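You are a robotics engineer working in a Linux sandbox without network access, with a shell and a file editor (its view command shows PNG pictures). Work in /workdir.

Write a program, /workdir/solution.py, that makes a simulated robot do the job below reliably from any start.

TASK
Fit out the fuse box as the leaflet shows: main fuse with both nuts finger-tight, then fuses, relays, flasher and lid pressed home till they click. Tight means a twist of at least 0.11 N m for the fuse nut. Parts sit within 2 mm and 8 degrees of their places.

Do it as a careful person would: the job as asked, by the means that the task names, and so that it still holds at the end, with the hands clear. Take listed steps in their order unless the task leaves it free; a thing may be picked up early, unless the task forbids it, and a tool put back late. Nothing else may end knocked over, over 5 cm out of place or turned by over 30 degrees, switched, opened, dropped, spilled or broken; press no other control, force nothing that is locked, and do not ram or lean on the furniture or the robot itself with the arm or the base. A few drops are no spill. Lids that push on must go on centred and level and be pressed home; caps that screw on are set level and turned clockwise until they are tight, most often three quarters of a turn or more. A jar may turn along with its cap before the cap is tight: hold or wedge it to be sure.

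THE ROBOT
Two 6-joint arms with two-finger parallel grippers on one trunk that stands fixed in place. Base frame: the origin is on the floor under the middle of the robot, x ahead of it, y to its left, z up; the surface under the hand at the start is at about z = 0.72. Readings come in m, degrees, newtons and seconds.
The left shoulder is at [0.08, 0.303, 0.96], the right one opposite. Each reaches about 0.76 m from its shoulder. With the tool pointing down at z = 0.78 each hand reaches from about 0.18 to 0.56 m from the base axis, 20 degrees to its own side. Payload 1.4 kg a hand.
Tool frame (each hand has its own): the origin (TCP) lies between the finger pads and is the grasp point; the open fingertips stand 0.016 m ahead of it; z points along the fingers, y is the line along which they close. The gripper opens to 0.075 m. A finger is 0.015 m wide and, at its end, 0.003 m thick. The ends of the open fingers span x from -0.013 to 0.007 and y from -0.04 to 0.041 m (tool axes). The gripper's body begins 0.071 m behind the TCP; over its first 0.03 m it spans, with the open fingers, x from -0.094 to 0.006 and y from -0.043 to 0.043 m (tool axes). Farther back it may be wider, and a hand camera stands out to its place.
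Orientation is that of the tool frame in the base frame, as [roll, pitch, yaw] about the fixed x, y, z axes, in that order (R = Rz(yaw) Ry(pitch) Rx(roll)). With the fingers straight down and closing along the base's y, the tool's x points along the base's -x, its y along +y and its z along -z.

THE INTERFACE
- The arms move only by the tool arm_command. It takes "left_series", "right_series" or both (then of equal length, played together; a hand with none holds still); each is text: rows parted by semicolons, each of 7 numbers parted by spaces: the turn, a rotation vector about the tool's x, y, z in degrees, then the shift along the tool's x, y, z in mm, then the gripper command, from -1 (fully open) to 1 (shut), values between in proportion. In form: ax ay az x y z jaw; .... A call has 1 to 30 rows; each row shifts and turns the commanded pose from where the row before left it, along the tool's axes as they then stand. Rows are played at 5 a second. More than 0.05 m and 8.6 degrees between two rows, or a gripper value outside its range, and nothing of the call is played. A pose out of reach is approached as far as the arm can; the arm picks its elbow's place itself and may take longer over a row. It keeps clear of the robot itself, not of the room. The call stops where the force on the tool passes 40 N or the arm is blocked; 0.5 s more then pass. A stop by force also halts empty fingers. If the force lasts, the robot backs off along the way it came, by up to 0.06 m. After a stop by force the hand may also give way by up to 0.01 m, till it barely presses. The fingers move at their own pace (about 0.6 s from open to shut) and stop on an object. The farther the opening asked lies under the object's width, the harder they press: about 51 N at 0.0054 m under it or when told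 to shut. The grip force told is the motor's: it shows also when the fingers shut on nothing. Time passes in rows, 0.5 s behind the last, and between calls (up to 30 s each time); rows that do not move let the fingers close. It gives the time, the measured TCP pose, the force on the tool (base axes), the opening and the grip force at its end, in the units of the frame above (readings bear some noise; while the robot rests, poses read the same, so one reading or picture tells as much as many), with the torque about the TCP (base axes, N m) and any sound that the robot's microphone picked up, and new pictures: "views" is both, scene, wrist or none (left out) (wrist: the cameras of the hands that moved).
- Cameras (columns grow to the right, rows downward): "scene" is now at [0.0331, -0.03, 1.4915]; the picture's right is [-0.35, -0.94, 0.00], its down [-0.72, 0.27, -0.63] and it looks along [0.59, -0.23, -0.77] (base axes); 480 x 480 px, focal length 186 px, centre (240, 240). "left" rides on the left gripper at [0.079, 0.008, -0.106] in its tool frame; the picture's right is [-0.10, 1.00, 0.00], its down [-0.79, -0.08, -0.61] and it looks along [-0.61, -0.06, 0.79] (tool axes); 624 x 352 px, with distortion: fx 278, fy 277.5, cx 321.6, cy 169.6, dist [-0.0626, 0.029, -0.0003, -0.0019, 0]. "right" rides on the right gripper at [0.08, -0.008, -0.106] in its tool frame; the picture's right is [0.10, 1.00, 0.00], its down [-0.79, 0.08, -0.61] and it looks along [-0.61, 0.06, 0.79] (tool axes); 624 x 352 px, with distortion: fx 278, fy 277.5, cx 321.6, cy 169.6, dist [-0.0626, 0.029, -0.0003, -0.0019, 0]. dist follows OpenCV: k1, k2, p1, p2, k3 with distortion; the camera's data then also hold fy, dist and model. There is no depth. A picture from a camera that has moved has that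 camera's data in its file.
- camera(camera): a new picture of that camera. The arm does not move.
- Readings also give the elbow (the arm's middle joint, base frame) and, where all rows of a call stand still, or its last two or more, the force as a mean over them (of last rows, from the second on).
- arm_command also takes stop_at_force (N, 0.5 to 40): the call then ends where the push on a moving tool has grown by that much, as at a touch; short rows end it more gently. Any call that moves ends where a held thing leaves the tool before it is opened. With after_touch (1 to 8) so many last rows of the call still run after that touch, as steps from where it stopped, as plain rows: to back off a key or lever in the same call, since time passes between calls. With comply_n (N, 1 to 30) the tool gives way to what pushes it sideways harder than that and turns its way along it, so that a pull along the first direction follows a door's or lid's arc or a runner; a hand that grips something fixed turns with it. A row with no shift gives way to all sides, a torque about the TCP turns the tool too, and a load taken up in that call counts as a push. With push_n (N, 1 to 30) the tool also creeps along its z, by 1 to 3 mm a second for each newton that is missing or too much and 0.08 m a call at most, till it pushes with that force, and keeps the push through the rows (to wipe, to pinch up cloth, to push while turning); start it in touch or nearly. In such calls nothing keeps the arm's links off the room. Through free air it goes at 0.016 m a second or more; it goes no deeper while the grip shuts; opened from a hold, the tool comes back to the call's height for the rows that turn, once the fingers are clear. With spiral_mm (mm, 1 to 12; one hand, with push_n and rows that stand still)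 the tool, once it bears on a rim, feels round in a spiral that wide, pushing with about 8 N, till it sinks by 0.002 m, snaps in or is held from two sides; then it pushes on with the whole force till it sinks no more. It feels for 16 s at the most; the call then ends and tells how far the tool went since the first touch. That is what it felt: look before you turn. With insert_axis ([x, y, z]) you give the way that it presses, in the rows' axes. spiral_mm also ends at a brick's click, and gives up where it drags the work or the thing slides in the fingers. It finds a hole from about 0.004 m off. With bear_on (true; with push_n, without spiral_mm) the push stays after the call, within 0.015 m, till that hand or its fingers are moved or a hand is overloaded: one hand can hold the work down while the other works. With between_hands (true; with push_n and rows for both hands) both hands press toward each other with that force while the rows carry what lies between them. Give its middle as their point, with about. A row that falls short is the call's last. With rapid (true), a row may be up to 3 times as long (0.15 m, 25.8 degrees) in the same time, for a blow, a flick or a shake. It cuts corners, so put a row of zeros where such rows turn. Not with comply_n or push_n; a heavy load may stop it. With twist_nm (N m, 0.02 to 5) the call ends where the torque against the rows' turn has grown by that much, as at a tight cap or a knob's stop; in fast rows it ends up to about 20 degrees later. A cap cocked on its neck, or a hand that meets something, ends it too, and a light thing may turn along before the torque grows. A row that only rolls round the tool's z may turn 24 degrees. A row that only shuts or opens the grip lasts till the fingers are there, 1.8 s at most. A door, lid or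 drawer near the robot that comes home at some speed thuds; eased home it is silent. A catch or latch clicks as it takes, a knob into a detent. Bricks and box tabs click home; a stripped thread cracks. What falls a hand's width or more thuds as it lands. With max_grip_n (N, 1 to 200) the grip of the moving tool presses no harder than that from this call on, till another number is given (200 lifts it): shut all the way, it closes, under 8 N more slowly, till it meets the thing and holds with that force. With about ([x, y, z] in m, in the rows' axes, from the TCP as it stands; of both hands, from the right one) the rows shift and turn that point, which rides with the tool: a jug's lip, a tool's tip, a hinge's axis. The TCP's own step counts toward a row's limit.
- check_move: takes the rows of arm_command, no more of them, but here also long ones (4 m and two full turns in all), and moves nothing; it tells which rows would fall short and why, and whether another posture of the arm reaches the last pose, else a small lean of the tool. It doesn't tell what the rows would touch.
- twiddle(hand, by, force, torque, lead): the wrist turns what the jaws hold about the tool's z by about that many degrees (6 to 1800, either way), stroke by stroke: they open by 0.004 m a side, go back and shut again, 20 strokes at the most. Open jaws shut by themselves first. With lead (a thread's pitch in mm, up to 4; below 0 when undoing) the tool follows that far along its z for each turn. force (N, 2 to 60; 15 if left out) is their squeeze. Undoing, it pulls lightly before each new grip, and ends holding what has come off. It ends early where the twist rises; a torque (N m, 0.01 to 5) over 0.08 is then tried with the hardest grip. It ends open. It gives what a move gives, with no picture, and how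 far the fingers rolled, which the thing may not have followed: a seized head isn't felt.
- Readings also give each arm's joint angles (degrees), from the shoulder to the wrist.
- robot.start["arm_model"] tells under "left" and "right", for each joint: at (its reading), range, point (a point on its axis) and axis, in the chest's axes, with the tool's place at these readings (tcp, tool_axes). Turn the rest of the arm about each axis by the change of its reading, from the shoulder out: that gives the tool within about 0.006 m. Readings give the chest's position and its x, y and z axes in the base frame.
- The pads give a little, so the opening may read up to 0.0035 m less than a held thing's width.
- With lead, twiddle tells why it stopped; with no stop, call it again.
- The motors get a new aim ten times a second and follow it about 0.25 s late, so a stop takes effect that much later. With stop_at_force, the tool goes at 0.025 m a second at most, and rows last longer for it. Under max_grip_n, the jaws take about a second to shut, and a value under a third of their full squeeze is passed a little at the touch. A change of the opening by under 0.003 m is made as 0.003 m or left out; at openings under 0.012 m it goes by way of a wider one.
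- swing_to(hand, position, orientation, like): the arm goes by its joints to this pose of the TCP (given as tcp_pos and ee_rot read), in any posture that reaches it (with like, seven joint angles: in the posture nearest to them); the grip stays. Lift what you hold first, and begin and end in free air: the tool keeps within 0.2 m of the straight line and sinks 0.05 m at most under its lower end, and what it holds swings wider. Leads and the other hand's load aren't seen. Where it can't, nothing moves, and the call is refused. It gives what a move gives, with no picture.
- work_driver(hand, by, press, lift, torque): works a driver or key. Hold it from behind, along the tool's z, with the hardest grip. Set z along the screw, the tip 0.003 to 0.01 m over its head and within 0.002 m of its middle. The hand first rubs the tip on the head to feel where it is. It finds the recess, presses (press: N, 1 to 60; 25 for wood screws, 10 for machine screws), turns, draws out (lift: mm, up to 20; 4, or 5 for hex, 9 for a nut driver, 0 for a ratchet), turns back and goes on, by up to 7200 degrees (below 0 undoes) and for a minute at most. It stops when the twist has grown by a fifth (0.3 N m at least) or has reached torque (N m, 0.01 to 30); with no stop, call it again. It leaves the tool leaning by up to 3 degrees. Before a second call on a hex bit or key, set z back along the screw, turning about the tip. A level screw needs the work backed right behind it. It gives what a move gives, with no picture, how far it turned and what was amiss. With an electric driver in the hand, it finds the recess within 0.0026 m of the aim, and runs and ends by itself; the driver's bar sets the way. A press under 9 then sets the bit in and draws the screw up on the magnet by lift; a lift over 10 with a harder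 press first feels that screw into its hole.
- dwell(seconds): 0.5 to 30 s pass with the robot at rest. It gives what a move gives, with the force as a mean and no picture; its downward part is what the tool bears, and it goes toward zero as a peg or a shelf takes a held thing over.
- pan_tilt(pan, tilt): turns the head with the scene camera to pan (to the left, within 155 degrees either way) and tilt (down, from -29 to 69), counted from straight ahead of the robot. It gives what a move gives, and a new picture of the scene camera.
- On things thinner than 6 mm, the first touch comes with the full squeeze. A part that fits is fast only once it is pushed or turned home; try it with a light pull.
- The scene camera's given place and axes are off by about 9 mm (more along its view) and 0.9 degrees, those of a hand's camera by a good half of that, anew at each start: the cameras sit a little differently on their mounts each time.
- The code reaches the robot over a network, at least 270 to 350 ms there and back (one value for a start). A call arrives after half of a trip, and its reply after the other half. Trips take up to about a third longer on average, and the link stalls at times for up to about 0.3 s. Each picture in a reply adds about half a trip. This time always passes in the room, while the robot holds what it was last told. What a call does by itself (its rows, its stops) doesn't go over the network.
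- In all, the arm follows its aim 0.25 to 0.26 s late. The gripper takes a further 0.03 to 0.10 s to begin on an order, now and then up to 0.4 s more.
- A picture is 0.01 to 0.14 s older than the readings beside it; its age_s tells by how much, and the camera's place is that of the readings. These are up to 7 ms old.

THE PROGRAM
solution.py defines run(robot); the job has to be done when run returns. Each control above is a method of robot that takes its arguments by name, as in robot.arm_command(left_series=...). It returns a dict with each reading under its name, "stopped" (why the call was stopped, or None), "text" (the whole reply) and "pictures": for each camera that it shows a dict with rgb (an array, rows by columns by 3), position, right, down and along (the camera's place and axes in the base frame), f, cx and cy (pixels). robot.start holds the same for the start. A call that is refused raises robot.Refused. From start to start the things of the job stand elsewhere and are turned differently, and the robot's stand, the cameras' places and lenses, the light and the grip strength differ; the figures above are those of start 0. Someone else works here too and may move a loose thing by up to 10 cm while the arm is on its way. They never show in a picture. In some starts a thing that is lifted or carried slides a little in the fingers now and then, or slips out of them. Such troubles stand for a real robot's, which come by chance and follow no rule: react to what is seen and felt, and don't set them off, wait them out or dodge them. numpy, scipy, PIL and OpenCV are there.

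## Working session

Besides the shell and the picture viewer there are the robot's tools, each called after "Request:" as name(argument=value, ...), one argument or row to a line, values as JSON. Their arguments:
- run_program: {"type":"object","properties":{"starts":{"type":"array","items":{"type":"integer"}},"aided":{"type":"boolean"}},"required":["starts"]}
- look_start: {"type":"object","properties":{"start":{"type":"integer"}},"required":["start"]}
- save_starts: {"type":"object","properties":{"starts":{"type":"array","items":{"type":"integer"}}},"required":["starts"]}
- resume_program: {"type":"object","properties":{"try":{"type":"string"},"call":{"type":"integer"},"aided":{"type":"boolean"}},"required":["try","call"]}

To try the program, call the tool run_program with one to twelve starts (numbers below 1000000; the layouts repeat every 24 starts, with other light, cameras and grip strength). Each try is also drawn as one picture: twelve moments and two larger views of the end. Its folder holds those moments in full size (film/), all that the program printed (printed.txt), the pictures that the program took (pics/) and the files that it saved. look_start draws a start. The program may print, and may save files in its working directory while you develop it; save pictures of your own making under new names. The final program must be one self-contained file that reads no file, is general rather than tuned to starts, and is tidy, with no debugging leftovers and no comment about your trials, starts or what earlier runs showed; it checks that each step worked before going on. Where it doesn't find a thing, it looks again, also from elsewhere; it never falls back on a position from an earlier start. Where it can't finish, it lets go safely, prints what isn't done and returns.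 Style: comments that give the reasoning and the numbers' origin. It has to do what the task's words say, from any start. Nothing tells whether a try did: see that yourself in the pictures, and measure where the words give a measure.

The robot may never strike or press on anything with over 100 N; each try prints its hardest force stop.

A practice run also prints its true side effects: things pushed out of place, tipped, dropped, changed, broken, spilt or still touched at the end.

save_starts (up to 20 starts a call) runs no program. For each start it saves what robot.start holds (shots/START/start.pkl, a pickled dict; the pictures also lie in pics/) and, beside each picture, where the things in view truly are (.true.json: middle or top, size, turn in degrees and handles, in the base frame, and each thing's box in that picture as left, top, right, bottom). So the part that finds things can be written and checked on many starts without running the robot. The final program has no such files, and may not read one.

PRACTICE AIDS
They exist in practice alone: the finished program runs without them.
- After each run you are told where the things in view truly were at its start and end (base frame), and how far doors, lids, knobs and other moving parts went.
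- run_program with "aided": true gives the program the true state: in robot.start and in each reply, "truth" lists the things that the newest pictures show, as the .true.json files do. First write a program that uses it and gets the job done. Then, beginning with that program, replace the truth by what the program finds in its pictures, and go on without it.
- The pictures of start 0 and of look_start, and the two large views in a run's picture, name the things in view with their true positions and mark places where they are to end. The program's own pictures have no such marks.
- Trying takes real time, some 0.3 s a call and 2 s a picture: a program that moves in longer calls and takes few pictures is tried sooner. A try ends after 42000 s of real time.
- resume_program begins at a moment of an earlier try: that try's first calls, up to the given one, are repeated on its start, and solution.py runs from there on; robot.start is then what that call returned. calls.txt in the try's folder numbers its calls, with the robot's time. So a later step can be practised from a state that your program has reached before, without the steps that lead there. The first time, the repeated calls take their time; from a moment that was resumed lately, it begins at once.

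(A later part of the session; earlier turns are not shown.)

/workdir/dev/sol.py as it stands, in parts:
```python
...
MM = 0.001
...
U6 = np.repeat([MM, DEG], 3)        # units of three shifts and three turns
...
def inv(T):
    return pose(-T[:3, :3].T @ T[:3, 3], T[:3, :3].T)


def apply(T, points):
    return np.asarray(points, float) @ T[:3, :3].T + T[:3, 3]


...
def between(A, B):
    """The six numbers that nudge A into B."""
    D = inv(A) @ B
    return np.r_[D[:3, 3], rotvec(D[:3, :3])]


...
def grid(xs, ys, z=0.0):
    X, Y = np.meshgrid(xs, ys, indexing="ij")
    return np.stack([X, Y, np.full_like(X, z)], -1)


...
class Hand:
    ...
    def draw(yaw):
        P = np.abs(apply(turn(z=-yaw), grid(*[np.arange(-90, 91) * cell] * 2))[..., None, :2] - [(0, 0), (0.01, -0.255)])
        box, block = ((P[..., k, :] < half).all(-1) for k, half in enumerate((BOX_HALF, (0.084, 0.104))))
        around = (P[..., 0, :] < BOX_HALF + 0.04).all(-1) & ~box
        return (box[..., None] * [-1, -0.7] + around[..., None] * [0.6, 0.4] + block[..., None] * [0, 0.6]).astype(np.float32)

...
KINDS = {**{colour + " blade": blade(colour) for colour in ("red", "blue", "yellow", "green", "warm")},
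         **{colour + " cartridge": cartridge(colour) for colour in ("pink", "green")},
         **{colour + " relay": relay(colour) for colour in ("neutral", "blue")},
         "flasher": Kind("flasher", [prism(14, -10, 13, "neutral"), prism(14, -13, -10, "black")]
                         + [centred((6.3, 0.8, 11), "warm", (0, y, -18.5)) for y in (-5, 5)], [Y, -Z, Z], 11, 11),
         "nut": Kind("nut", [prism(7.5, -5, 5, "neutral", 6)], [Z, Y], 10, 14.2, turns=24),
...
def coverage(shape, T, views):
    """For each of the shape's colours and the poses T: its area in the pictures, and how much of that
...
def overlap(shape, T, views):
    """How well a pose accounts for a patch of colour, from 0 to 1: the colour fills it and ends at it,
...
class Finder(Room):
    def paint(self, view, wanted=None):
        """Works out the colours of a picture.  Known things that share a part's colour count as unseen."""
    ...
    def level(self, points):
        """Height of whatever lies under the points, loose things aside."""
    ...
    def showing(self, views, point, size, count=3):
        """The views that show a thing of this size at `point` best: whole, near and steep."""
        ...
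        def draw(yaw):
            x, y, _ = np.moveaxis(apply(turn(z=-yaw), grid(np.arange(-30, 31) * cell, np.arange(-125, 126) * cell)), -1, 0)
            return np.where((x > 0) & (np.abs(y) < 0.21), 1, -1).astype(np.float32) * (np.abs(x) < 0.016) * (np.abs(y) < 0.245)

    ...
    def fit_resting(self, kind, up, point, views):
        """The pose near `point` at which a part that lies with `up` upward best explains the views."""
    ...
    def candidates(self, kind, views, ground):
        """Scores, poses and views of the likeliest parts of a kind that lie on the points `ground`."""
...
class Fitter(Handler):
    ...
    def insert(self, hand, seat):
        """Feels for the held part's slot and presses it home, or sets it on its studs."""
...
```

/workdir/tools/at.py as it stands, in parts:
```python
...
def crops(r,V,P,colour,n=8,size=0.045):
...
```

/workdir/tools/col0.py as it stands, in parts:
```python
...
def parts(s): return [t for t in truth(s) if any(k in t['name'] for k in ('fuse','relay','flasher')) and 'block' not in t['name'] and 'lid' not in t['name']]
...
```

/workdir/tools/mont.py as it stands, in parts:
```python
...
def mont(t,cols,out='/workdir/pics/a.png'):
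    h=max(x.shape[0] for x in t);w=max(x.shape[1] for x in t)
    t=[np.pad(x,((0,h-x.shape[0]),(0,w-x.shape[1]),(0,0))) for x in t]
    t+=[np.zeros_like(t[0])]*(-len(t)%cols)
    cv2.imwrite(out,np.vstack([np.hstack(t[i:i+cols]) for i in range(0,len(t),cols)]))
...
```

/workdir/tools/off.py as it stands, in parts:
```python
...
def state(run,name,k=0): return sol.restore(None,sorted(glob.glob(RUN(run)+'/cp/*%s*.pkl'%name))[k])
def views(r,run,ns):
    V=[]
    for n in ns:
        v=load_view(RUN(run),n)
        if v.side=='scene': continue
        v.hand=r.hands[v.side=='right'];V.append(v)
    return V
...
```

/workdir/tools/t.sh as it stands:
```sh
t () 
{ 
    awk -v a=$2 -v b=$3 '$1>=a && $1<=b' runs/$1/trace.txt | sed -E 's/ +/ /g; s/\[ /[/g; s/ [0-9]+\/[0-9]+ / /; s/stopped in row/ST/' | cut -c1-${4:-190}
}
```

```bash
cd /workdir; tools/l 064_start1004 560 765 'cand|print|settle|kick|FOUND' 170 | head -90
```

```text
[569 184 1370] faces main [0.73 3.95 0.63 2.66 0.59 2.43]
[569 184 1370] faces main [0.2 1.19 0.14 1.19 0.16 1.19]
[569 184 1370] faces main [0.17 1.23 0.04 1.4 0.01 1.5 ]
[569 184 1370] faces main [0.29 1.75 0.18 1.68 0.12 1.76]
[569 184 1370] faces main [0.08 1.44 -0.02 0.99 0.02 1.13]
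[569 184 1370] faces main [0.09 0.94 -0.09 1.13 0 0.99]
[569 184 1370] faces main [0.04 0.84 -0.09 0.87 -0.1 0.89]
[569 184 1370] faces main [0.12 0.74 0.02 0.8 -0.07 1.1 ]
[569 184 1370] faces main [0.05 1.1 -0.05 0.65 -0.02 0.82]
[569 184 1370] faces flasher [0.43 1.57 -0.1 1.1 0.27 1.4 ]
[569 184 1370] faces flasher [0.6 2.27 -0.1 1.75 0.58 1.49]
[569 184 1370] faces flasher [0.65 2.71 -0.1 1.96 0.58 2.58]
[569 184 1370] faces flasher [0.43 1.84 -0.1 2.22 0.23 1.76]
[569 184 1370] faces flasher [0.02 0.81 -0.1 0.77 -0.02 1.03]
[569 184 1370] faces flasher [0.05 0.74 -0.1 1.33 -0.03 0.8 ]
[569 184 1370] faces flasher [0.09 0.95 -0.1 0.7 0.12 1.01]
[569 184 1370] faces flasher [0.1 1.37 -0.1 1.19 0.02 0.87]
[569 184 1370] faces flasher [0.1 0.91 -0.1 1.14 -0.02 1.01]
[569 184 1370] faces blade [0.38 5.05 0.29 2.14]
[569 184 1370] faces flasher [0.6 2.27 -0.1 1.75 0.58 1.49]
[569 184 1370] faces flasher [0.43 1.84 -0.1 2.22 0.23 1.76]
[569 184 1370] faces flasher [0.02 0.81 -0.1 0.77 -0.02 1.03]
[569 184 1370] faces flasher [0.05 0.74 -0.1 1.33 -0.03 0.8 ]
[569 184 1370] faces flasher [0.09 0.95 -0.1 0.7 0.12 1.01]
[569 184 1370] faces flasher [0.1 1.37 -0.1 1.19 0.02 0.87]
[569 184 1370] faces flasher [0.1 0.91 -0.1 1.14 -0.02 1.01]
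[569 184 1370] faces flasher [0.19 2.05 -0.1 1.88 -0.09 1.48]
[569 184 1370] faces flasher [0.05 1.2 -0.1 0.94 -0.1 0.73]
[569 184 1370] checkpoint found
[569 184 1370] DRAG fan relay right [10.35 38.64 0 ] [4.8 77.1 42.32 38.63 53.74 32.79] [42.74 42.74] [617.04 -101.82 733.84]
[573 185 1409] locate fan relay 0.71 shown 1.00 True [0.14 0.33 0.05] [0.24 -0.18 0.58]
[580 185 1424] dragged [1.2 -0.6 -0.6]
[590 189 1443] faces relay [0.88 3.7 0.57 2.6 0.5 2.35]
[590 189 1443] faces flasher [0.09 1.19 -0.1 1.43 -0.02 0.93]
[590 189 1443] faces flasher [0.18 1.79 -0.1 1.78 -0.1 1.13]
[604 193 1484] faces relay [0.89 3.81 0.56 2.7 0.51 2.67]
[604 193 1484] faces flasher [0.57 1.68 0.17 2.16 -0.1 1.48]
[604 193 1484] faces flasher [0.14 1.63 -0.1 1.08 0.29 0.78]
[604 193 1484] faces flasher [0 0.58 -0.1 0.67 -0.1 0.65]
[604 193 1484] faces flasher [0.28 1.76 -0.1 1.76 -0.1 1.99]
[604 193 1484] faces flasher [0 0.81 -0.1 0.84 -0.07 0.8 ]
[604 193 1484] faces flasher [0.18 1.84 -0.1 1.45 0.08 1.25]
[604 193 1484] faces flasher [0.3 1.16 -0.1 0.81 -0.1 1.25]
[604 193 1484] MOVED [20.92 29.45 -0.02]
[604 193 1484] DRAG fan relay right [-9.66 -2.59 0 ] [16.68 72.46 50.91 12.61 72.11 0.13] [47.86 42.81] [637.95 -72.38 733.81]
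[609 194 1530] locate fan relay 0.64 shown 1.00 True [-1.08 0.32 -0.15] [-0.08 -0.35 0.08]
[616 194 1542] dragged [-3.2 -0.7 0.1]
[626 198 1563] faces relay [0.8 3.28 0.53 2.18 0.58 2.72]
[633 200 1582] faces relay [0.84 3.48 0.54 2.11 0.48 2.26]
[633 200 1582] MOVED [-14.59 -2.71 -0.02]
[633 200 1582] PICK lid right [-0 -0 1] [-1 0 0] 15 0 0.0115 0.0305
[637 201 1621] locate lid 0.33 shown 1.00 True [6.59 -7.53 0.88] [0.29 -2.26 -12.6 ]
[641 202 1628] locate lid 0.45 shown 1.00 True [0.04 7.25 -0.2 ] [-0 0 4.35]
[656 202 1651] shut right 0.0 0.0145
[657 202 1653] TROUBLE the fingers missed the lid 
[657 202 1653] checkpoint trouble
[671 205 1677] faces relay [0.86 3.88 0.54 2.35 0.5 2.97]
[677 207 1691] faces relay [0.87 3.8 0.56 2.46 0.51 3.02]
[677 207 1691] PICK lid right [-0 -0 1] [-1 0 0] 15 0 0.0115 0.0305
[681 208 1726] locate lid 0.31 shown 1.00 True [1.07 -1.75 0.16] [0.71 -1.25 -2.36]
[684 209 1731] locate lid 0.33 shown 1.00 True [-6.82 1.28 -0.87] [0.52 -0.15 5.03]
[688 209 1738] shut right 0.0 0.0145
[689 209 1740] TROUBLE the fingers missed the lid 
[689 209 1740] checkpoint trouble
[695 209 1753] PICK lid right [-0 -0 1] [-1 0 0] 15 0 0.0115 0.0305
[699 210 1792] locate lid 0.41 shown 1.00 True [2.11 -0.92 0.28] [-0.93 -0.26 -9.04]
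[703 211 1798] locate lid 0.27 shown 1.00 True [-1.87 3.2 -0.36] [0 0 15.52]
[714 211 1815] shut right 0.0 0.0145
[715 211 1817] TROUBLE the fingers missed the lid 
[715 211 1817] checkpoint trouble
[729 214 1841] faces blade [0.95 3.85 0.49 2.63]
[732 215 1846] faces blade [0.94 3.88 0.4 2.83]
[732 215 1846] PICK lid right [-0 -0 1] [-1 0 0] 15 0 0.0115 0.0305
[736 216 1885] locate lid 0.27 shown 1.00 True [1.36 -9.18 0.31] [1.08 -2.14 -12.44]
[745 217 1899] locate lid 0.28 shown 1.00 False [-7.04 4.66 -1.08] [-0 -0 16.82]
[755 217 1914] shut right 0.0 0.0145
[756 217 1916] TROUBLE the fingers missed the lid 
[756 217 1916] checkpoint trouble
[762 217 1928] checkpoint gathered
[762 217 1928] PICK main fuse left [-0 -0 1] [0 1 0] 50 -25 0.0090 0.0420
```

```bash
cd /workdir; grep -n 'lid' runs/064_start1004/log.txt | head -60 | cut -c1-150
```

```text
18:[178 58 403] cand dark lid 0.91 [190.99 303.44  23.97] True
19:[178 58 403] cand dark lid 0.33 [-321.9  -191.37   23.97] False
20:[178 58 403] cand dark lid 0.24 [209.12 239.3   24.01] False
21:[178 58 403] cand dark lid 0.23 [-326.59 -332.99   23.97] False
22:[178 58 403] cand dark lid 0.17 [-318.87  -36.07   24.02] False
23:[178 58 403] cand dark lid 0.15 [-329.71  -12.11   23.83] False
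62:[252 81 599] cand dark lid 0.91 [190.99 303.44  23.97] True
63:[252 81 599] cand dark lid 0.17 [-318.87  -36.07   24.02] False
64:[252 81 599] cand dark lid 0.15 [-329.71  -12.11   23.83] False
103:[337 109 803] cand dark lid 0.95 [188.67 303.37  23.54] True
104:[337 109 803] cand dark lid 0.94 [188.37 303.43  23.66] False
105:[337 109 803] cand dark lid 0.17 [ 1.4  71.35 52.4 ] False
149:[409 132 989] cand dark lid 0.95 [188.67 303.37  23.54] True
150:[409 132 989] cand dark lid 0.94 [188.37 303.43  23.66] False
151:[409 132 989] cand dark lid 0.16 [ 1.58 71.48 52.4 ] False
204:[498 161 1198] cand dark lid 0.46 [-272.92 -169.54   23.97] True
205:[498 161 1198] cand dark lid 0.40 [-271.76 -147.94   23.97] False
206:[498 161 1198] cand dark lid 0.35 [-308.17  -67.18   23.88] False
207:[498 161 1198] cand dark lid 0.29 [-25.89  69.31  52.  ] False
265:[569 184 1370] cand dark lid 0.40 [-0.72 64.19 52.  ] True
266:[569 184 1370] cand dark lid 0.27 [-316.18  -61.5    23.85] False
267:[569 184 1370] cand dark lid 0.20 [-280.63 -162.98   24.44] False
268:[569 184 1370] cand dark lid 0.15 [-305.69  181.34   24.14] False
354:[569 184 1370] FOUND lid 0.40 [ 0.51 -0.04  0.8 ] [0. 0. 1.]
392:[633 200 1582] PICK lid right [-0. -0.  1.] [-1.  0.  0.] 15 0 0.0115 0.0305
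393:[637 201 1621] locate lid 0.33 shown 1.00 True [ 6.59 -7.53  0.88] [  0.29  -2.26 -12.6 ]
395:[641 202 1628] locate lid 0.45 shown 1.00 True [ 0.04  7.25 -0.2 ] [-0.    0.    4.35]
398:[657 202 1653] TROUBLE the fingers missed the lid 
405:[677 207 1691] PICK lid right [-0. -0.  1.] [-1.  0.  0.] 15 0 0.0115 0.0305
406:[681 208 1726] locate lid 0.31 shown 1.00 True [ 1.07 -1.75  0.16] [ 0.71 -1.25 -2.36]
408:[684 209 1731] locate lid 0.33 shown 1.00 True [-6.82  1.28 -0.87] [ 0.52 -0.15  5.03]
411:[689 209 1740] TROUBLE the fingers missed the lid 
413:[695 209 1753] PICK lid right [-0. -0.  1.] [-1.  0.  0.] 15 0 0.0115 0.0305
414:[699 210 1792] locate lid 0.41 shown 1.00 True [ 2.11 -0.92  0.28] [-0.93 -0.26 -9.04]
416:[703 211 1798] locate lid 0.27 shown 1.00 True [-1.87  3.2  -0.36] [ 0.    0.   15.52]
419:[715 211 1817] TROUBLE the fingers missed the lid 
426:[732 215 1846] PICK lid right [-0. -0.  1.] [-1.  0.  0.] 15 0 0.0115 0.0305
427:[736 216 1885] locate lid 0.27 shown 1.00 True [ 1.36 -9.18  0.31] [  1.08  -2.14 -12.44]
429:[745 217 1899] locate lid 0.28 shown 1.00 False [-7.04  4.66 -1.08] [-0.   -0.   16.82]
432:[756 217 1916] TROUBLE the fingers missed the lid 
928:[1716 466 4008] cand dark lid 0.47 [-326.59 -188.43   23.97] True
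929:[1716 466 4008] cand dark lid 0.26 [-308.44 -151.34   23.97] False
930:[1716 466 4008] cand dark lid 0.26 [-327.84 -331.36   23.97] False
981:[1781 487 4170] cand dark lid 0.26 [-305.53 -138.62   23.97] True
982:[1781 487 4170] cand dark lid 0.26 [-327.84 -331.36   23.97] True
1037:[1781 487 4170] cand dark lid 0.26 [-305.53 -138.62   23.97] True
1038:[1781 487 4170] cand dark lid 0.26 [-327.84 -331.36   23.97] False
1039:[1781 487 4170] cand dark lid 0.26 [-305.53 -138.62   23.97] True
1040:[1781 487 4170] cand dark lid 0.26 [-327.84 -331.36   23.97] True
1050:[1830 492 4300] cand dark lid 0.62 [-282.42 -156.68   23.97] True
1051:[1830 492 4300] cand dark lid 0.57 [-21.68  89.31  52.  ] False
1052:[1830 492 4300] cand dark lid 0.43 [-283.03 -113.17   23.97] False
1053:[1830 492 4300] cand dark lid 0.40 [-283.14  -72.11   23.97] False
1058:[1838 494 4325] cand dark lid 0.62 [-282.42 -156.68   23.97] True
1059:[1838 494 4325] cand dark lid 0.57 [-21.68  89.31  52.  ] False
1060:[1838 494 4325] cand dark lid 0.42 [-282.86 -107.62   23.97] False
1061:[1838 494 4325] cand dark lid 0.25 [-304.33 -237.56   23.97] False
1983:[3459 936 7751] PICK lid right [-0. -0.  1.] [ 0. -1.  0.] -37 0 0.0115 0.0660
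1984:[3463 937 7762] locate lid 0.00 shown 1.00 True [-19.28  -3.18   0.44] [ 0.83 -0.04 -3.36]
1985:[3463 937 7762] TROUBLE the lid or the block is not where it was 
```

```bash
cd /workdir; grep -n 'cand' runs/064_start1004/log.txt | grep -v lid | awk -F'[][]' '{print $2}' | uniq -c | head; grep 'cand' runs/064_start1004/log.txt | grep '^\[252' | cut -c1-110 | grep -v lid | head -45; grep FOUND runs/064_start1004/log.txt | head -18 | cut -c1-120
```

```text
     32 178 58 403
     30 252 81 599
      1 255 82 628
     31 337 109 803
     34 409 132 989
      3 416 134 1034
     35 498 161 1198
     36 569 184 1370
      2 590 189 1443
      5 604 193 1484
[252 81 599] cand neutral relay 0.86 [  17.73 -419.98  -14.27] True
[252 81 599] cand blue relay 0.86 [113.33  13.65 -14.09] True
[252 81 599] cand neutral relay 0.75 [-189.99 -251.47  -13.94] True
[252 81 599] cand neutral relay 0.44 [83.43  0.83 -8.96] False
[252 81 599] cand neutral flasher 0.43 [  16.52 -419.28  -13.86] False
[252 81 599] cand neutral main 0.38 [-187.94 -256.55  -21.81] False
[252 81 599] cand neutral flasher 0.38 [ 198.52 -183.23  -14.01] True
[252 81 599] cand neutral main 0.33 [ 81.42   1.17 -22.05] True
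[252 81 599] cand neutral flasher 0.23 [-190.77 -251.85  -13.84] False
[252 81 599] cand neutral main 0.19 [  18.64 -427.65  -22.16] False
[252 81 599] cand blue relay 0.18 [ 127.37 -395.72  -14.08] False
[252 81 599] cand blue relay 0.17 [-135.89 -362.2   -14.11] False
[252 81 599] cand neutral main 0.17 [ 206.06 -174.35  -22.13] False
[252 81 599] cand green cartridge 0.94 [-18.69 120.99 -19.55] True
[252 81 599] cand pink cartridge 0.87 [ 104.11 -115.57  -22.34] True
[252 81 599] cand green cartridge 0.59 [-221.45 -314.62  -22.06] False
[252 81 599] cand yellow blade 0.95 [160.92  49.25 -25.49] True
[252 81 599] cand green blade 0.93 [-220.68 -312.22  -25.52] True
[252 81 599] cand blue blade 0.92 [-128.73 -353.57  -25.42] True
[252 81 599] cand blue blade 0.91 [ 118.78 -394.68  -25.39] True
[252 81 599] cand red blade 0.91 [ -39.21 -371.05  -25.09] True
[252 81 599] cand yellow blade 0.91 [173.26 -87.62 -25.5 ] True
[252 81 599] cand red blade 0.90 [-175.84 -139.65  -25.41] True
[252 81 599] cand warm blade 0.87 [ -47.47 -130.57  -25.1 ] True
[252 81 599] cand yellow blade 0.30 [ -47.51 -130.62  -25.23] False
[252 81 599] cand neutral nut 0.91 [ 15.89 166.71 -23.06] True
[252 81 599] cand neutral nut 0.80 [-135.36   34.86  -23.03] True
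[252 81 599] cand neutral nut 0.31 [ 109.01 -398.29  -23.03] False
[252 81 599] cand neutral nut 0.17 [-133.97 -347.28  -23.03] False
[252 81 599] cand neutral main 0.18 [ 81.21  -1.3  -22.04] True
[569 184 1370] FOUND main fuse 0.73 [0.48 0.2  0.73] [0. 0. 1.]
[569 184 1370] FOUND left nut 0.90 [ 0.37 -0.05  0.72] [0. 0. 1.]
[569 184 1370] FOUND right nut 0.83 [0.54 0.06 0.72] [ 0. -0.  1.]
[569 184 1370] FOUND 30 A cartridge 0.90 [ 0.59 -0.23  0.73] [ 1.  0. -0.]
[569 184 1370] FOUND 40 A cartridge 0.99 [0.5  0.02 0.73] [ 0.97  0.22 -0.09]
[569 184 1370] FOUND horn relay 0.74 [ 0.29 -0.33  0.73] [ 0. -1. -0.]
[569 184 1370] FOUND fan relay 0.88 [ 0.62 -0.1   0.73] [ 0. -1. -0.]
[569 184 1370] FOUND pump relay 0.88 [ 0.48 -0.52  0.73] [-0. -1. -0.]
[569 184 1370] FOUND flasher
[569 184 1370] FOUND 10 A fuse of slot 1 0.92 [ 0.31 -0.22  0.72] [ 0.  1. -0.]
[569 184 1370] FOUND 15 A fuse of slot 2 0.93 [ 0.34 -0.44  0.72] [ 0.  1. -0.]
[569 184 1370] FOUND 20 A fuse of slot 3 0.94 [ 0.67 -0.07  0.72] [0. 1. 0.]
[569 184 1370] FOUND 10 A fuse of slot 4 0.89 [ 0.42 -0.47  0.72] [-0.    1.   -0.01]
[569 184 1370] FOUND 30 A fuse of slot 5 0.93 [ 0.25 -0.39  0.72] [ 0.  1. -0.]
[569 184 1370] FOUND 15 A fuse of slot 6 0.92 [ 0.58 -0.51  0.72] [-0.  1. -0.]
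[569 184 1370] FOUND 5 A fuse of slot 7 0.76 [ 0.44 -0.23  0.72] [0.02 1.   0.04]
[569 184 1370] FOUND 20 A fuse of slot 8 0.90 [ 0.67 -0.21  0.72] [-0.  1.  0.]
[569 184 1370] FOUND lid 0.40 [ 0.51 -0.04  0.8 ] [0. 0. 1.]
```

```bash
cd /workdir; cat tools/vv tools/at.py; sed -n '/def pictures/,/def find_box/p' src/s5_room.py
```

```text
#!/usr/bin/env python3
# vv RUN cols n1 n2 ... -> pics/a.png (whole views)
import sys,glob,pickle,cv2,numpy as np;sys.path.insert(0,'/workdir/tools');from mont import mont
ims=[]
for a in sys.argv[3:]:
    r,n=a.split(':') if ':' in a else (sys.argv[1],a)
    run=sorted(glob.glob('/workdir/runs/'+r+('' if 'start' in r else '_*')))[-1]
    d=pickle.load(open('%s/v/%04d.pkl'%(run,int(n)),'rb'));im=np.ascontiguousarray(cv2.imdecode(d['rgb'],-1)[:,:,::-1]);im=cv2.resize(im,(624,352));cv2.putText(im,n+d['side'][0],(4,16),0,.5,(0,255,255));ims.append(im)
mont(ims,int(sys.argv[2]))
# tools/at.py RUN cp first last x y z colour [n]: crops round a world point in the views that show it, with the colour map
import sys; sys.path.insert(0,'/workdir/tools')
from off import *
def crops(r,V,P,colour,n=8,size=0.045):
    S=[]
    for v in V:
        uv=v.project(P); d=np.linalg.norm(P-v.centre)
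        if (P-v.centre)@v.T[:3,2]>0 and 15<uv[0]<609 and 15<uv[1]<337 and v.free[int(uv[1]),int(uv[0])]: S.append((d,v,uv))
    S.sort(key=lambda s:s[0]); A=[];B=[]
    for d,v,uv in S[:n]:
        r.paint(v); w=278*size/d; z=150/w; M=np.array([[z,0,z*(w/2-uv[0])],[0,z,z*(w/2-uv[1])]])
        a=cv2.warpAffine(np.ascontiguousarray(v.rgb[:,:,::-1]),M,(150,150),flags=cv2.INTER_CUBIC); cv2.putText(a,'%d%s'%(v.n,v.side[0]),(2,12),0,.4,(0,0,255),1)
        A.append(a); B.append(cv2.cvtColor(cv2.warpAffine(v.colours[colour],M,(150,150)),cv2.COLOR_GRAY2BGR))
    while len(A)<n: A.append(np.zeros((150,150,3),np.uint8)); B.append(A[-1])
    return np.vstack([np.hstack(A),np.hstack(B)])
    def pictures(self, targets, near):
        """Views of points, each given with the way to look along it.  One hand does its share first."""
        views = []
        for hand in sorted(self.hands, key=lambda hand: abs(hand.tool()[1, 3])):
            own = [(point, way) for point, way in targets if self.nearest_first(point)[0] is hand]
            while own:
                point, way = own.pop(int(np.argmin([np.linalg.norm(point - hand.tool()[:3, 3]) for point, _ in own])))
                posture = self.view_posture(hand, point, near, way=way)
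                if posture is not None:
                    views.append(self.picture(hand, posture))
        return views

    # -- finding the box, and calibrating the arms on it

    def scene(self, pan=0.0, tilt=55.0):
        view = View(self.robot.pan_tilt(pan=pan, tilt=tilt)["pictures"]["scene"])
        keep_view(view)  #DBG
        return view

    def sight(self, hand, view):
        """Measures the box's marks in a picture, for the calibration."""
        seen = sight_box(view, self.box, loose=True) if len(hand.sightings) > 3 else None
        if seen is None:
            seen = sight_box(view, search_marks(view, self.box), loose=True)
        if seen is not None:
            view.rgb = view.free = None
            hand.sightings.append(view)
        return seen

    def find_box(self):
```

```bash
cd /workdir; grep 'cand neutral' runs/064_start1004/log.txt | awk '{gsub(/[][]/," ");print}' | awk '$8>150 && $9<-150 && $9>-220' | head -30; cat > /tmp/a.py <<'E'
import sys; sys.path.insert(0,'/workdir/tools')
from at import *
run='064_start1004'; r=state(run,'found')
V=views(r,run,range(134,185))
V0=views(r,run,range(30,133))
A=crops(r,V,np.array([0.686,-0.295,0.734]),'neutral',8,0.07)
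B=crops(r,V0,np.array([0.686,-0.295,0.734]),'neutral',8,0.07)
C=crops(r,V,apply(r.box,(0.189,0.303,0.024)),'dark',8,0.3)
D=crops(r,V,apply(r.box,(0.189,0.303,0.024)),'haze',8,0.3)
cv2.imwrite('/workdir/pics/a.png',np.vstack([A,B,C,D[150:]]))
E
python3 /tmp/a.py
```

```text
 178 58 403  cand neutral flasher 0.44   200.31 -184.06  -14.03  True
 178 58 403  cand neutral main 0.36   205.21 -175.65  -22.03  False
 178 58 403  cand neutral relay 0.22   208.22 -173.96  -14.03  False
 252 81 599  cand neutral flasher 0.38   198.52 -183.23  -14.01  True
 252 81 599  cand neutral main 0.17   206.06 -174.35  -22.13  False
 337 109 803  cand neutral flasher 0.92   201.04 -182.36  -14.03  True
 337 109 803  cand neutral main 0.56   206.9  -184.24  -22.03  False
 337 109 803  cand neutral relay 0.25   211.15 -185.54  -14.03  False
 409 132 989  cand neutral flasher 0.29   198.91 -182.97  -14.04  True
 409 132 989  cand neutral main 0.21   206.36 -185.33  -21.95  False
 409 132 989  cand neutral relay 0.20   209.43 -164.63  -14.02  False
 409 132 989  cand neutral flasher 0.29   198.91 -182.97  -14.04  True
 416 134 1034  cand neutral flasher 0.29   198.9  -182.75  -14.05  True
 498 161 1198  cand neutral flasher 0.72   195.16 -192.35   -4.09  True
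 498 161 1198  cand neutral main 0.34   204.21 -168.01  -22.05  False
 498 161 1198  cand neutral nut 0.37   191.68 -165.89  -23.03  False
 569 184 1370  cand neutral flasher 0.60   199.23 -182.77  -14.2   False
 569 184 1370  cand neutral relay 0.19   211.04 -180.43  -14.08  False
 569 184 1370  cand neutral main 0.17   203.16 -176.02  -21.89  False
 569 184 1370  cand neutral flasher 0.60   199.23 -182.77  -14.2   False
 1716 466 4008  cand neutral flasher 0.58   192.33 -184.73   -4.03  True
 1781 487 4170  cand neutral flasher 0.48   198.75 -183.42  -14.06  True
```

View /workdir/pics/a.png

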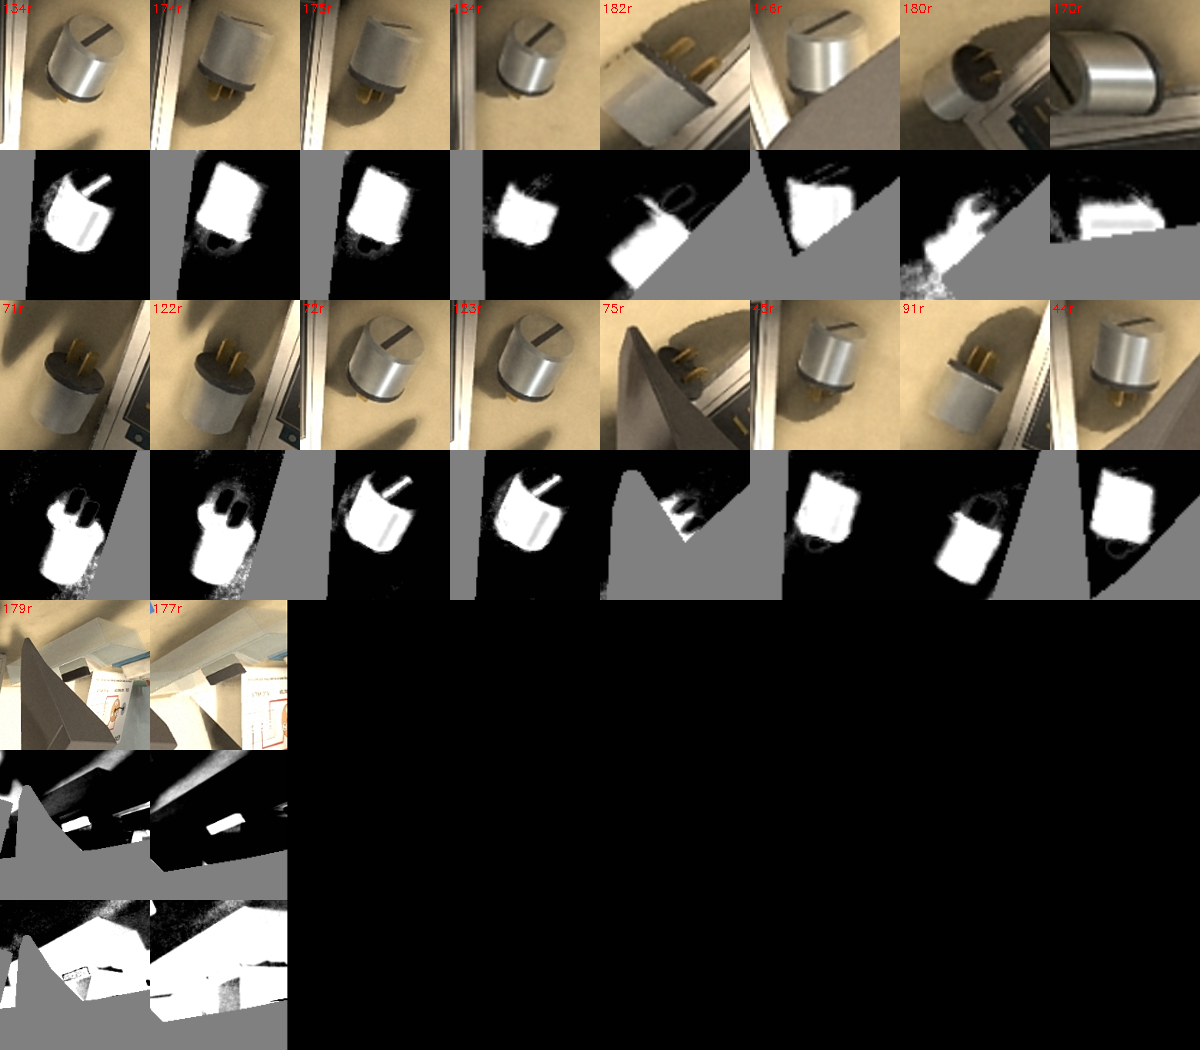

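```bash
cd /workdir; tools/l 064_start1004 3459 3680 'print|settle|kick|faces' 150 | head -50; cat src/s1h_shape.py | sed -n '30,74p'; sed -n '/^class Kind/,/def resting/p' src/s3k_kinds.py
```

```text
[3459 936 7751] RESULT pump relay
[3459 936 7751] checkpoint done pump relay
[3459 936 7751] PICK lid right [-0 -0 1] [0 -1 0] -37 0 0.0115 0.0660
[3463 937 7762] locate lid 0.00 shown 1.00 True [-19.28 -3.18 0.44] [0.83 -0.04 -3.36]
[3463 937 7762] TROUBLE the lid or the block is not where it was 
[3463 937 7762] checkpoint trouble
[3476 940 7784] cand dark lid 0.49 [-277.09 -210.25 24 ] True
[3476 940 7784] cand dark lid 0.49 [-277.09 -210.25 24 ] True
[3476 940 7784] FOUND lid 0.49 [0.2 -0.28 0.77] [-0 0 1]
[3476 940 7784] PICK lid right [-0 -0 1] [0 1 0] -20 0 0.0115 0.0660
[3481 941 7800] locate lid 0.00 shown 1.00 True [-16.7 3.12 -0.2 ] [-0.26 0.03 -14.36]
[3484 942 7805] locate lid 0.00 shown 1.00 True [-15.26 3.71 -0.25] [0.53 3.12 -16.71]
[3491 942 7817] shut right 0.0 0.0500
[3492 942 7819] TROUBLE the fingers missed the lid 
[3492 942 7819] checkpoint trouble
[3506 945 7844] cand dark lid 0.21 [-310.66 -255.32 23.98] True
[3506 945 7844] cand dark lid 0.21 [-310.66 -255.32 23.98] True
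[3506 945 7844] cand dark lid 0.21 [-310.66 -255.32 23.98] True
[3506 945 7844] cand dark lid 0.21 [-310.66 -255.32 23.98] True
[3588 972 8012] cand dark lid 0.38 [-293.84 325.23 24.27] True
[3588 972 8012] cand dark lid 0.18 [-304.75 273.25 23.85] False
[3588 972 8012] cand dark lid 0.15 [-311.41 100.17 24.28] False
[3588 972 8012] cand dark lid 0.38 [-293.84 325.23 24.27] True
[3588 972 8012] cand dark lid 0.18 [-304.75 273.25 23.85] False
[3588 972 8012] cand dark lid 0.15 [-311.41 100.17 24.28] False
[3588 972 8012] FOUND lid 0.38 [0.25 0.25 0.77] [-0.01 -0 1 ]
[3588 972 8012] PICK lid right [0 0 1] [-1 0 0] 30 0 0.0115 0.0305
[3593 973 8037] locate lid 0.00 shown 1.00 True [11.16 5.8 1.3 ] [0.92 1.82 -8.78]
[3600 974 8049] locate lid 0.00 shown 1.00 True [-9.93 8.61 2.06] [1.13 0.38 7.28]
[3607 974 8061] shut right 0.0 0.0145
[3608 974 8063] TROUBLE the fingers missed the lid 
[3608 974 8063] checkpoint trouble
[3623 977 8093] cand dark lid 0.69 [-53.73 170.4 24 ] True
[3623 977 8093] cand dark lid 0.69 [-53.73 170.4 24 ] True
[3623 977 8093] FOUND lid 0.69 [0.47 0.07 0.77] [-0 0 1]
[3623 977 8093] PICK lid right [0 0 1] [1 0 0] 30 0 0.0115 0.0305
[3628 978 8107] locate lid 0.00 shown 1.00 True [-0.82 4.17 -0.11] [0.03 -1.41 2.52]
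[3630 979 8110] locate lid 0.00 shown 1.00 True [2.9 8.46 0.76] [-2.69 0.62 8.86]
[3638 979 8123] shut right 0.0 0.0145
[3639 979 8125] TROUBLE the fingers missed the lid 
[3639 979 8125] checkpoint trouble
[3654 982 8155] cand dark lid 0.58 [-274.92 -146.78 24.17] True
[3654 982 8155] cand dark lid 0.41 [-279.72 -35.51 23.97] False
[3654 982 8155] cand dark lid 0.40 [-276.96 -125.63 24.1 ] False
[3654 982 8155] cand dark lid 0.38 [-275.41 -77.69 24.07] False
[3654 982 8155] cand dark lid 0.31 [-287.46 167.41 24.03] False
[3654 982 8155] cand dark lid 0.24 [-284.79 79.47 24.05] False
[3654 982 8155] cand dark lid 0.58 [-274.92 -146.78 24.17] True
[3654 982 8155] cand dark lid 0.41 [-279.72 -35.51 23.97] False
[3654 982 8155] cand dark lid 0.40 [-276.96 -125.63 24.1 ] False

def prism(radius, low, high, colour, sides=20, at=(0, 0)):
    angles = np.arange(sides) * 2 * np.pi / sides
    return Solid([(at[0] + radius * np.cos(a), at[1] + radius * np.sin(a), z) for a in angles for z in (low, high)], colour)


class Shape:
    """Convex bodies that make up a thing, with evenly spread points on its skin and its edges."""

    def __init__(self, solids, shiny):
        self.solids, self.shiny = solids, shiny
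        self.corners = np.vstack([solid.corners for solid in solids])
        self.low, self.high = self.corners.min(0), self.corners.max(0)

    def outside(self, points, own):
        return ~np.any([np.zeros(len(points), bool)] + [solid.contains(points) for solid in self.solids if solid is not own], 0)

    def skin(self):
        """For each colour: points, normals times the area that each stands for."""
        groups = {}
        for solid in [solid for solid in self.solids if solid.colour]:
            a, b, c = solid.triangles.transpose(1, 0, 2)
            areas = np.linalg.norm(np.cross(b - a, c - a), axis=1) / 2
            count = int(np.clip(areas.sum() / (2.2 * MM) ** 2, 16, 300))
            share = (np.arange(count) + 0.5) / count * areas.sum()
            face = np.searchsorted(np.cumsum(areas), share)
            s = np.sqrt((np.cumsum(areas)[face] - share) / areas[face])[:, None]
            t = (np.arange(count) * 0.618034 % 1)[:, None]        # the golden ratio spreads them evenly
            points, normals = (a[face] + s * ((b - a)[face] + t * (c - b)[face])), solid.planes[face, :3]
            keep = self.outside(points + 0.1 * MM * normals, solid)
            groups.setdefault(solid.colour, []).append(np.hstack([points, normals * areas.sum() / count])[keep])
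        return {colour: np.hsplit(np.vstack(rows).astype(np.float32), 2) for colour, rows in groups.items()}

    def edges(self):
        """Points 1.5 mm apart: place, direction, and the normals of the two faces that meet there."""
        rows = []
        for solid in self.solids:
            for a, b, n, m in solid.edges:
                count = max(1, int(np.linalg.norm(b - a) / (1.5 * MM)))
                points = np.linspace(a, b, count + 2)[1:-1]
                keep = self.outside(points + 0.1 * MM * n, solid) & self.outside(points + 0.1 * MM * m, solid)
                rows += [(p, unit(b - a), n, m) for p in points[keep]]
        return np.array(rows).transpose(1, 0, 2)
class Kind:
    """A sort of part.

    ups    directions that can point up when it lies, one of each set that looks alike
    depth  how far below its head the fingers hold it when they fit it (mm)
    entry  how far above its seat it first meets the box (mm)
    turns  how many turns about its z fit its seat
    """

    def __init__(self, name, solids, ups, depth, entry, turns=2):
        self.name, self.shape, self.ups = name, Shape(solids, name == "flasher"), np.array(ups, float)
        self.body, self.colour = solids[0], solids[0].colour
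        self.opaque = Shape(solids[:1], False) if name == "lid" else self.shape
        self.half = self.body.corners.max(0)
        self.thinnest = 2 * self.half.min() - 3.5 * MM        # the least opening of fingers that hold it: the pads give
        self.depth, self.entry = depth * MM, entry * MM
        self.hover = 42 * MM if name == "lid" else self.entry + 12 * MM        # the lid has to clear the relays
        self.foot = self.shape.low * Z
        self.turns = np.array([turn(z=2 * np.pi * k / turns) for k in range(turns)])
        self.flat = name in ("nut", "main", "lid")        # fitted as it lies; the others lie on their side

    def resting(self, up, x, y, yaw, level):
```

```bash
cd /workdir; tools/l 064_start1010 1590 1760 'print|settle|kick|faces' 190 | head -50; grep 'cand neutral fl' runs/064_start1010/log.txt | tail -22 | cut -c1-100
```

```text
[1591 499 3456] held left 2.69 [-0.22 0 -0.05]
[1591 499 3456] checkpoint above pump relay
[1594 500 3460] box
[1595 501 3462] box
[1597 502 3465] box
[1597 502 3465] at [0.3 -3.02 10.92] [0.22 0.56 0.06] [-0.76 0.2 0.99] 
[1597 502 3465] gauge 0.1 [6.04 0.02 17.81]
[1600 503 3469] box
[1601 504 3471] box
[1602 505 3472] box
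[1603 506 3474] box
[1604 507 3475] box
[1606 508 3479] box
[1606 508 3479] at [0.02 0.5 8.97] [0.3 0.33 -0.09] [-1.4 0.9 0.4] 
[1607 508 3481] pressed 5.0 [-1.3 1.25 6.91]
[1609 509 3484] box
[1609 509 3484] at [-0.27 0.03 6.86] [0.28 0.34 -0.12] [-1.77 0.5 3.05] 
[1610 509 3486] pressed 12.0 [-2.5 1.35 15.13]
[1612 510 3489] box
[1612 510 3489] at [-0.62 -0.63 4.62] [0.31 0.41 -0.2 ] [-2.76 1.14 5.06] 
[1613 510 3492] pressed 20.0 [-1.1 1.06 20.9 ]
[1615 511 3494] box
[1615 511 3494] at [-0.81 -0.6 -0.33] [0.48 0.47 -0.23] [-3.16 1.46 5.85] heard: snap
[1617 512 3498] RESULT pump relay
[1617 512 3498] checkpoint done pump relay
[1617 512 3498] PICK flasher right [0.23 0.97 -0 ] [0 0 -1] 15 0 0.0210 0.0530
[1622 513 3513] locate flasher 0.83 shown 0.94 True [0.72 -2.18 -0.18] [-0 0 -2.49]
[1624 514 3516] locate flasher 0.80 shown 0.89 True [-0.31 -0.25 -0.04] [-0.02 0.13 -1.6 ]
[1631 514 3526] shut right 0.0363 0.0370
[1632 514 3529] LAY flasher [0.26 0.08 0.73] [-0.17 0.99 0 ]
[1649 517 3567] cand neutral flasher 0.92 [-256.31 27.79 -14.04] True
[1655 519 3580] cand neutral flasher 0.87 [-256.61 27.17 -14.26] True
[1655 519 3580] FOUND flasher 0.87 [0.26 0.08 0.73] [-0.21 0.98 -0 ]
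[1655 519 3580] PICK flasher left [-0.21 0.98 -0 ] [-0.98 -0.21 0 ] -15 0 0.0210 0.0438
[1659 520 3590] locate flasher 0.95 shown 1.00 False [-1.59 2.13 -0.01] [0 -0 -4.59]
[1666 521 3600] locate flasher 0.95 shown 1.00 False [-1.42 2.19 -0 ] [-0 0 -5.41]
[1673 521 3612] shut left 0.0264 0.0278
[1675 521 3616] TROUBLE the left arm was stopped: stopped in row 7 (left hand): the held thing left the tool; the commanded pose is now the measured one 
[1675 521 3616] checkpoint trouble
[1688 524 3636] cand neutral flasher 0.54 [-264.63 27.04 -4.05] False
[1688 524 3636] cand neutral flasher 0.17 [-190.65 -78.62 -15 ] False
[1688 524 3636] cand neutral flasher 0.54 [-264.63   27.04   -4.05] False
[1688 524 3636] cand neutral flasher 0.17 [-190.65  -78.62  -15.  ] False
[1770 551 3793] cand neutral flasher 0.29 [-265.36   23.58  -14.  ] False
[1770 551 3793] cand neutral flasher 0.16 [-324.83 -280.69  -13.98] True
[1801 561 3866] cand neutral flasher 0.37 [-261.37   19.25   -4.  ] False
[1801 561 3866] cand neutral flasher 0.37 [-261.37   19.25   -4.  ] False
[1883 588 4029] cand neutral flasher 0.36 [-264.51   32.18   -4.  ] False
[1908 596 4086] cand neutral flasher 0.37 [-265.72   28.33   -4.11] False
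[1908 596 4086] cand neutral flasher 0.37 [-265.72   28.33   -4.11] False
[1990 623 4243] cand neutral flasher 0.19 [-266.1    25.78  -14.16] False
[2015 631 4300] cand neutral flasher 0.40 [-262.69   18.59   -4.  ] False
[2015 631 4300] cand neutral flasher 0.40 [-262.69   18.59   -4.  ] False
[2776 862 5736] cand neutral flasher 0.37 [-263.56   20.99   -4.  ] False
[2776 862 5736] cand neutral flasher 0.37 [-263.56   20.99   -4.  ] False
[2776 862 5736] cand neutral flasher 0.37 [-263.56   20.99   -4.  ] False
[2859 889 5912] cand neutral flasher 0.37 [-265.41   28.08   -4.  ] False
[2859 889 5912] cand neutral flasher 0.37 [-265.41   28.08   -4.  ] False
[2859 889 5912] cand neutral flasher 0.37 [-265.41   28.08   -4.  ] False
[2942 916 6085] cand neutral flasher 0.20 [-265.17   27.56  -14.1 ] False
[2942 916 6085] cand neutral flasher 0.19 [-325.22 -258.66  -14.  ] True
[2949 918 6108] cand neutral flasher 0.20 [-265.17   27.56  -14.1 ] False
[2949 918 6108] cand neutral flasher 0.20 [-265.17   27.56  -14.1 ] False
```

```bash
cd /workdir; cat > /tmp/a.py <<'E'
import sys; sys.path.insert(0,'/workdir/tools')
from at import *
run='064_start1010'; r=state(run,'trouble')
P=apply(r.box,(-.264,.027,-.014))
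A=crops(r,views(r,run,[519,520,521,522,523,524]),P,'neutral',8,0.08)
B=crops(r,views(r,run,range(525,562)),P,'neutral',8,0.08)
cv2.imwrite('/workdir/pics/a.png',np.vstack([A,B]))
E
python3 /tmp/a.py; source tools/t.sh; t 064_start1010 1672 1677 260
```

```text
1672 3610.9 send l tip [263.97 83.27 728.62] q [29.18 36.99 121.09 29.2 75.1 70.71] F [-0.4 -0.2 -0.8] M [0.01 0.02 -0.01] op 0.044 0.1 
1673 3612.5 send l tip [264.02 83.23 728.63] q [29.18 36.99 121.09 29.19 75.1 70.72] F [0.02 -0.05 0.02] M [0.01 -0.03 -0.01] op 0.0264 60.4 
1674 3614.5 send l tip [264.84 88.3 770.27] q [28.37 29.78 120.01 38.12 75.38 69.99] F [-0.5 0.6 -1.9] M [-0.01 0.01 0.06] op 0.0 45.4 ST 7 (left hand): the held thing left the tool; the commanded pose is now the measured one stopped in row 7 (left hand): the 
1675 3615.5 rebase l tip [264.32 87.72 770.34] q [28.46 29.79 120.02 38.12 75.29 70.08] F [0. -0.4 -0.8] M [0.04 0.02 0. ] op 0.0 45.3 
1676 3616.4 send l tip [264.13 87.57 770.23] q [28.51 29.81 120.02 38.11 75.29 70.05] F [0.2 -0.3 0.2] M [0.01 -0.01 0.01] op 0.0 45.0 
1677 3618.0 send l tip [264.09 87.53 770.27] q [28.52 29.8 120.02 38.11 75.29 70.05] F [-0.1 0.11 0.13] M [0.02 0.02 0. ] op 0.0059 0.1 
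```

View /workdir/pics/a.png

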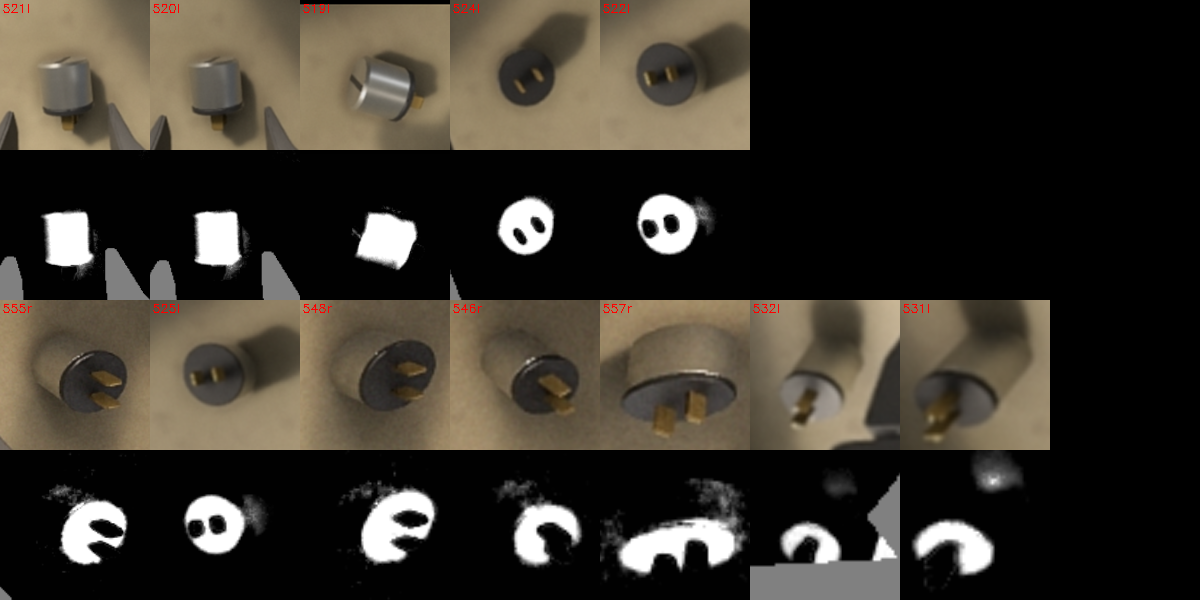

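```bash
cd /workdir; cat > /tmp/a.py <<'E'
import sys; sys.path.insert(0,'/workdir/tools')
from at import *
run='064_start1004'; r=state(run,'found'); k=KINDS['flasher']; r.parts[-1].T=None
V=views(r,run,range(83,133))
for v in V: r.paint(v)
P=apply(r.box,(.201,-.182,-.014))
S0=r.showing(V[:27],P,k.half.max()); s,T=r.fit_resting(k,k.ups[0],P,S0); print(s,[v.n for v in S0])
S=r.showing(V,P,k.half.max()); s1,T1=r.fit_resting(k,k.ups[0],P,S); print(s1,[v.n for v in S],between(T,T1)/U6)
t=[]
for X_ in T,T1:
  for v in S:
    print(v.n,'%.2f'%overlap(k.shape,X_,[v]),(coverage(k.shape,X_[None],[v])[...,0]/MM**2).T.round().tolist())
    t.append(draw(v,[(k.shape,X_)],P,110,200/110))
mont(t,6)
E
python3 /tmp/a.py
```

```text
0.9440069592502398 [91]
0.7829740713565512 [123, 91, 122] [-0.53 -0.46 -1.01  1.16  3.09 44.97]
123 0.49 [[346.0, 334.0, 61.0], [29.0, 23.0, 0.0], [34.0, 6.0, 26.0]]
91 0.94 [[425.0, 401.0, 11.0], [85.0, 51.0, 10.0], [130.0, 67.0, 17.0]]
122 0.87 [[367.0, 322.0, 49.0], [318.0, 238.0, 42.0], [116.0, 41.0, 27.0]]
123 0.24 [[352.0, 338.0, 61.0], [31.0, 17.0, 4.0], [23.0, 0.0, 22.0]]
91 0.80 [[450.0, 397.0, 41.0], [98.0, 46.0, 20.0], [137.0, 70.0, 4.0]]
122 0.86 [[397.0, 344.0, 44.0], [330.0, 224.0, 66.0], [129.0, 45.0, 32.0]]
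```

```bash
cd /workdir; cat > /tmp/a.py <<'E'
import sys; sys.path.insert(0,'/workdir/tools')
from at import *
run='064_start1004'; r=state(run,'found'); k=KINDS['flasher']
for p in r.parts: p.T=None; p.upset=False
t=[]
for a,b in (32,82),(83,133):
  V=views(r,run,range(a,b))
  for v in V: r.paint(v)
  ground = apply(r.box, grid(np.arange(0.1, 0.32, 2 * MM), np.arange(-0.3, -0.1, 2 * MM))); ground[..., 2] = r.level(ground)
  for s,T,S in r.candidates(k,V,ground):
    print(s,apply(inv(r.box),T[:3,3])/MM,T[:3,2],[v.n for v in S])
    if s>.2:
      for v in S:
        print(v.n,'%.2f'%overlap(k.shape,T,[v]),(coverage(k.shape,T[None],[v])[...,0]/MM**2).T.round().tolist())
        t.append(draw(v,[(k.shape,T)],T[:3,3],110,200/110))
mont(t,6)
E
python3 /tmp/a.py
```

```text
0.3762726692503719 [ 198.52 -183.23  -14.01] [-0.34 -0.94 -0.  ] [72, 45]
72 0.30 [[352.0, 337.0, 52.0], [28.0, 27.0, 0.0], [9.0, 0.0, 9.0]]
45 0.39 [[426.0, 420.0, 28.0], [55.0, 43.0, 8.0], [39.0, 3.0, 30.0]]
0.2886195742200438 [ 198.91 -182.97  -14.04] [-0.34 -0.94  0.  ] [123]
123 0.29 [[361.0, 343.0, 55.0], [29.0, 27.0, 0.0], [9.0, 0.0, 9.0]]
```

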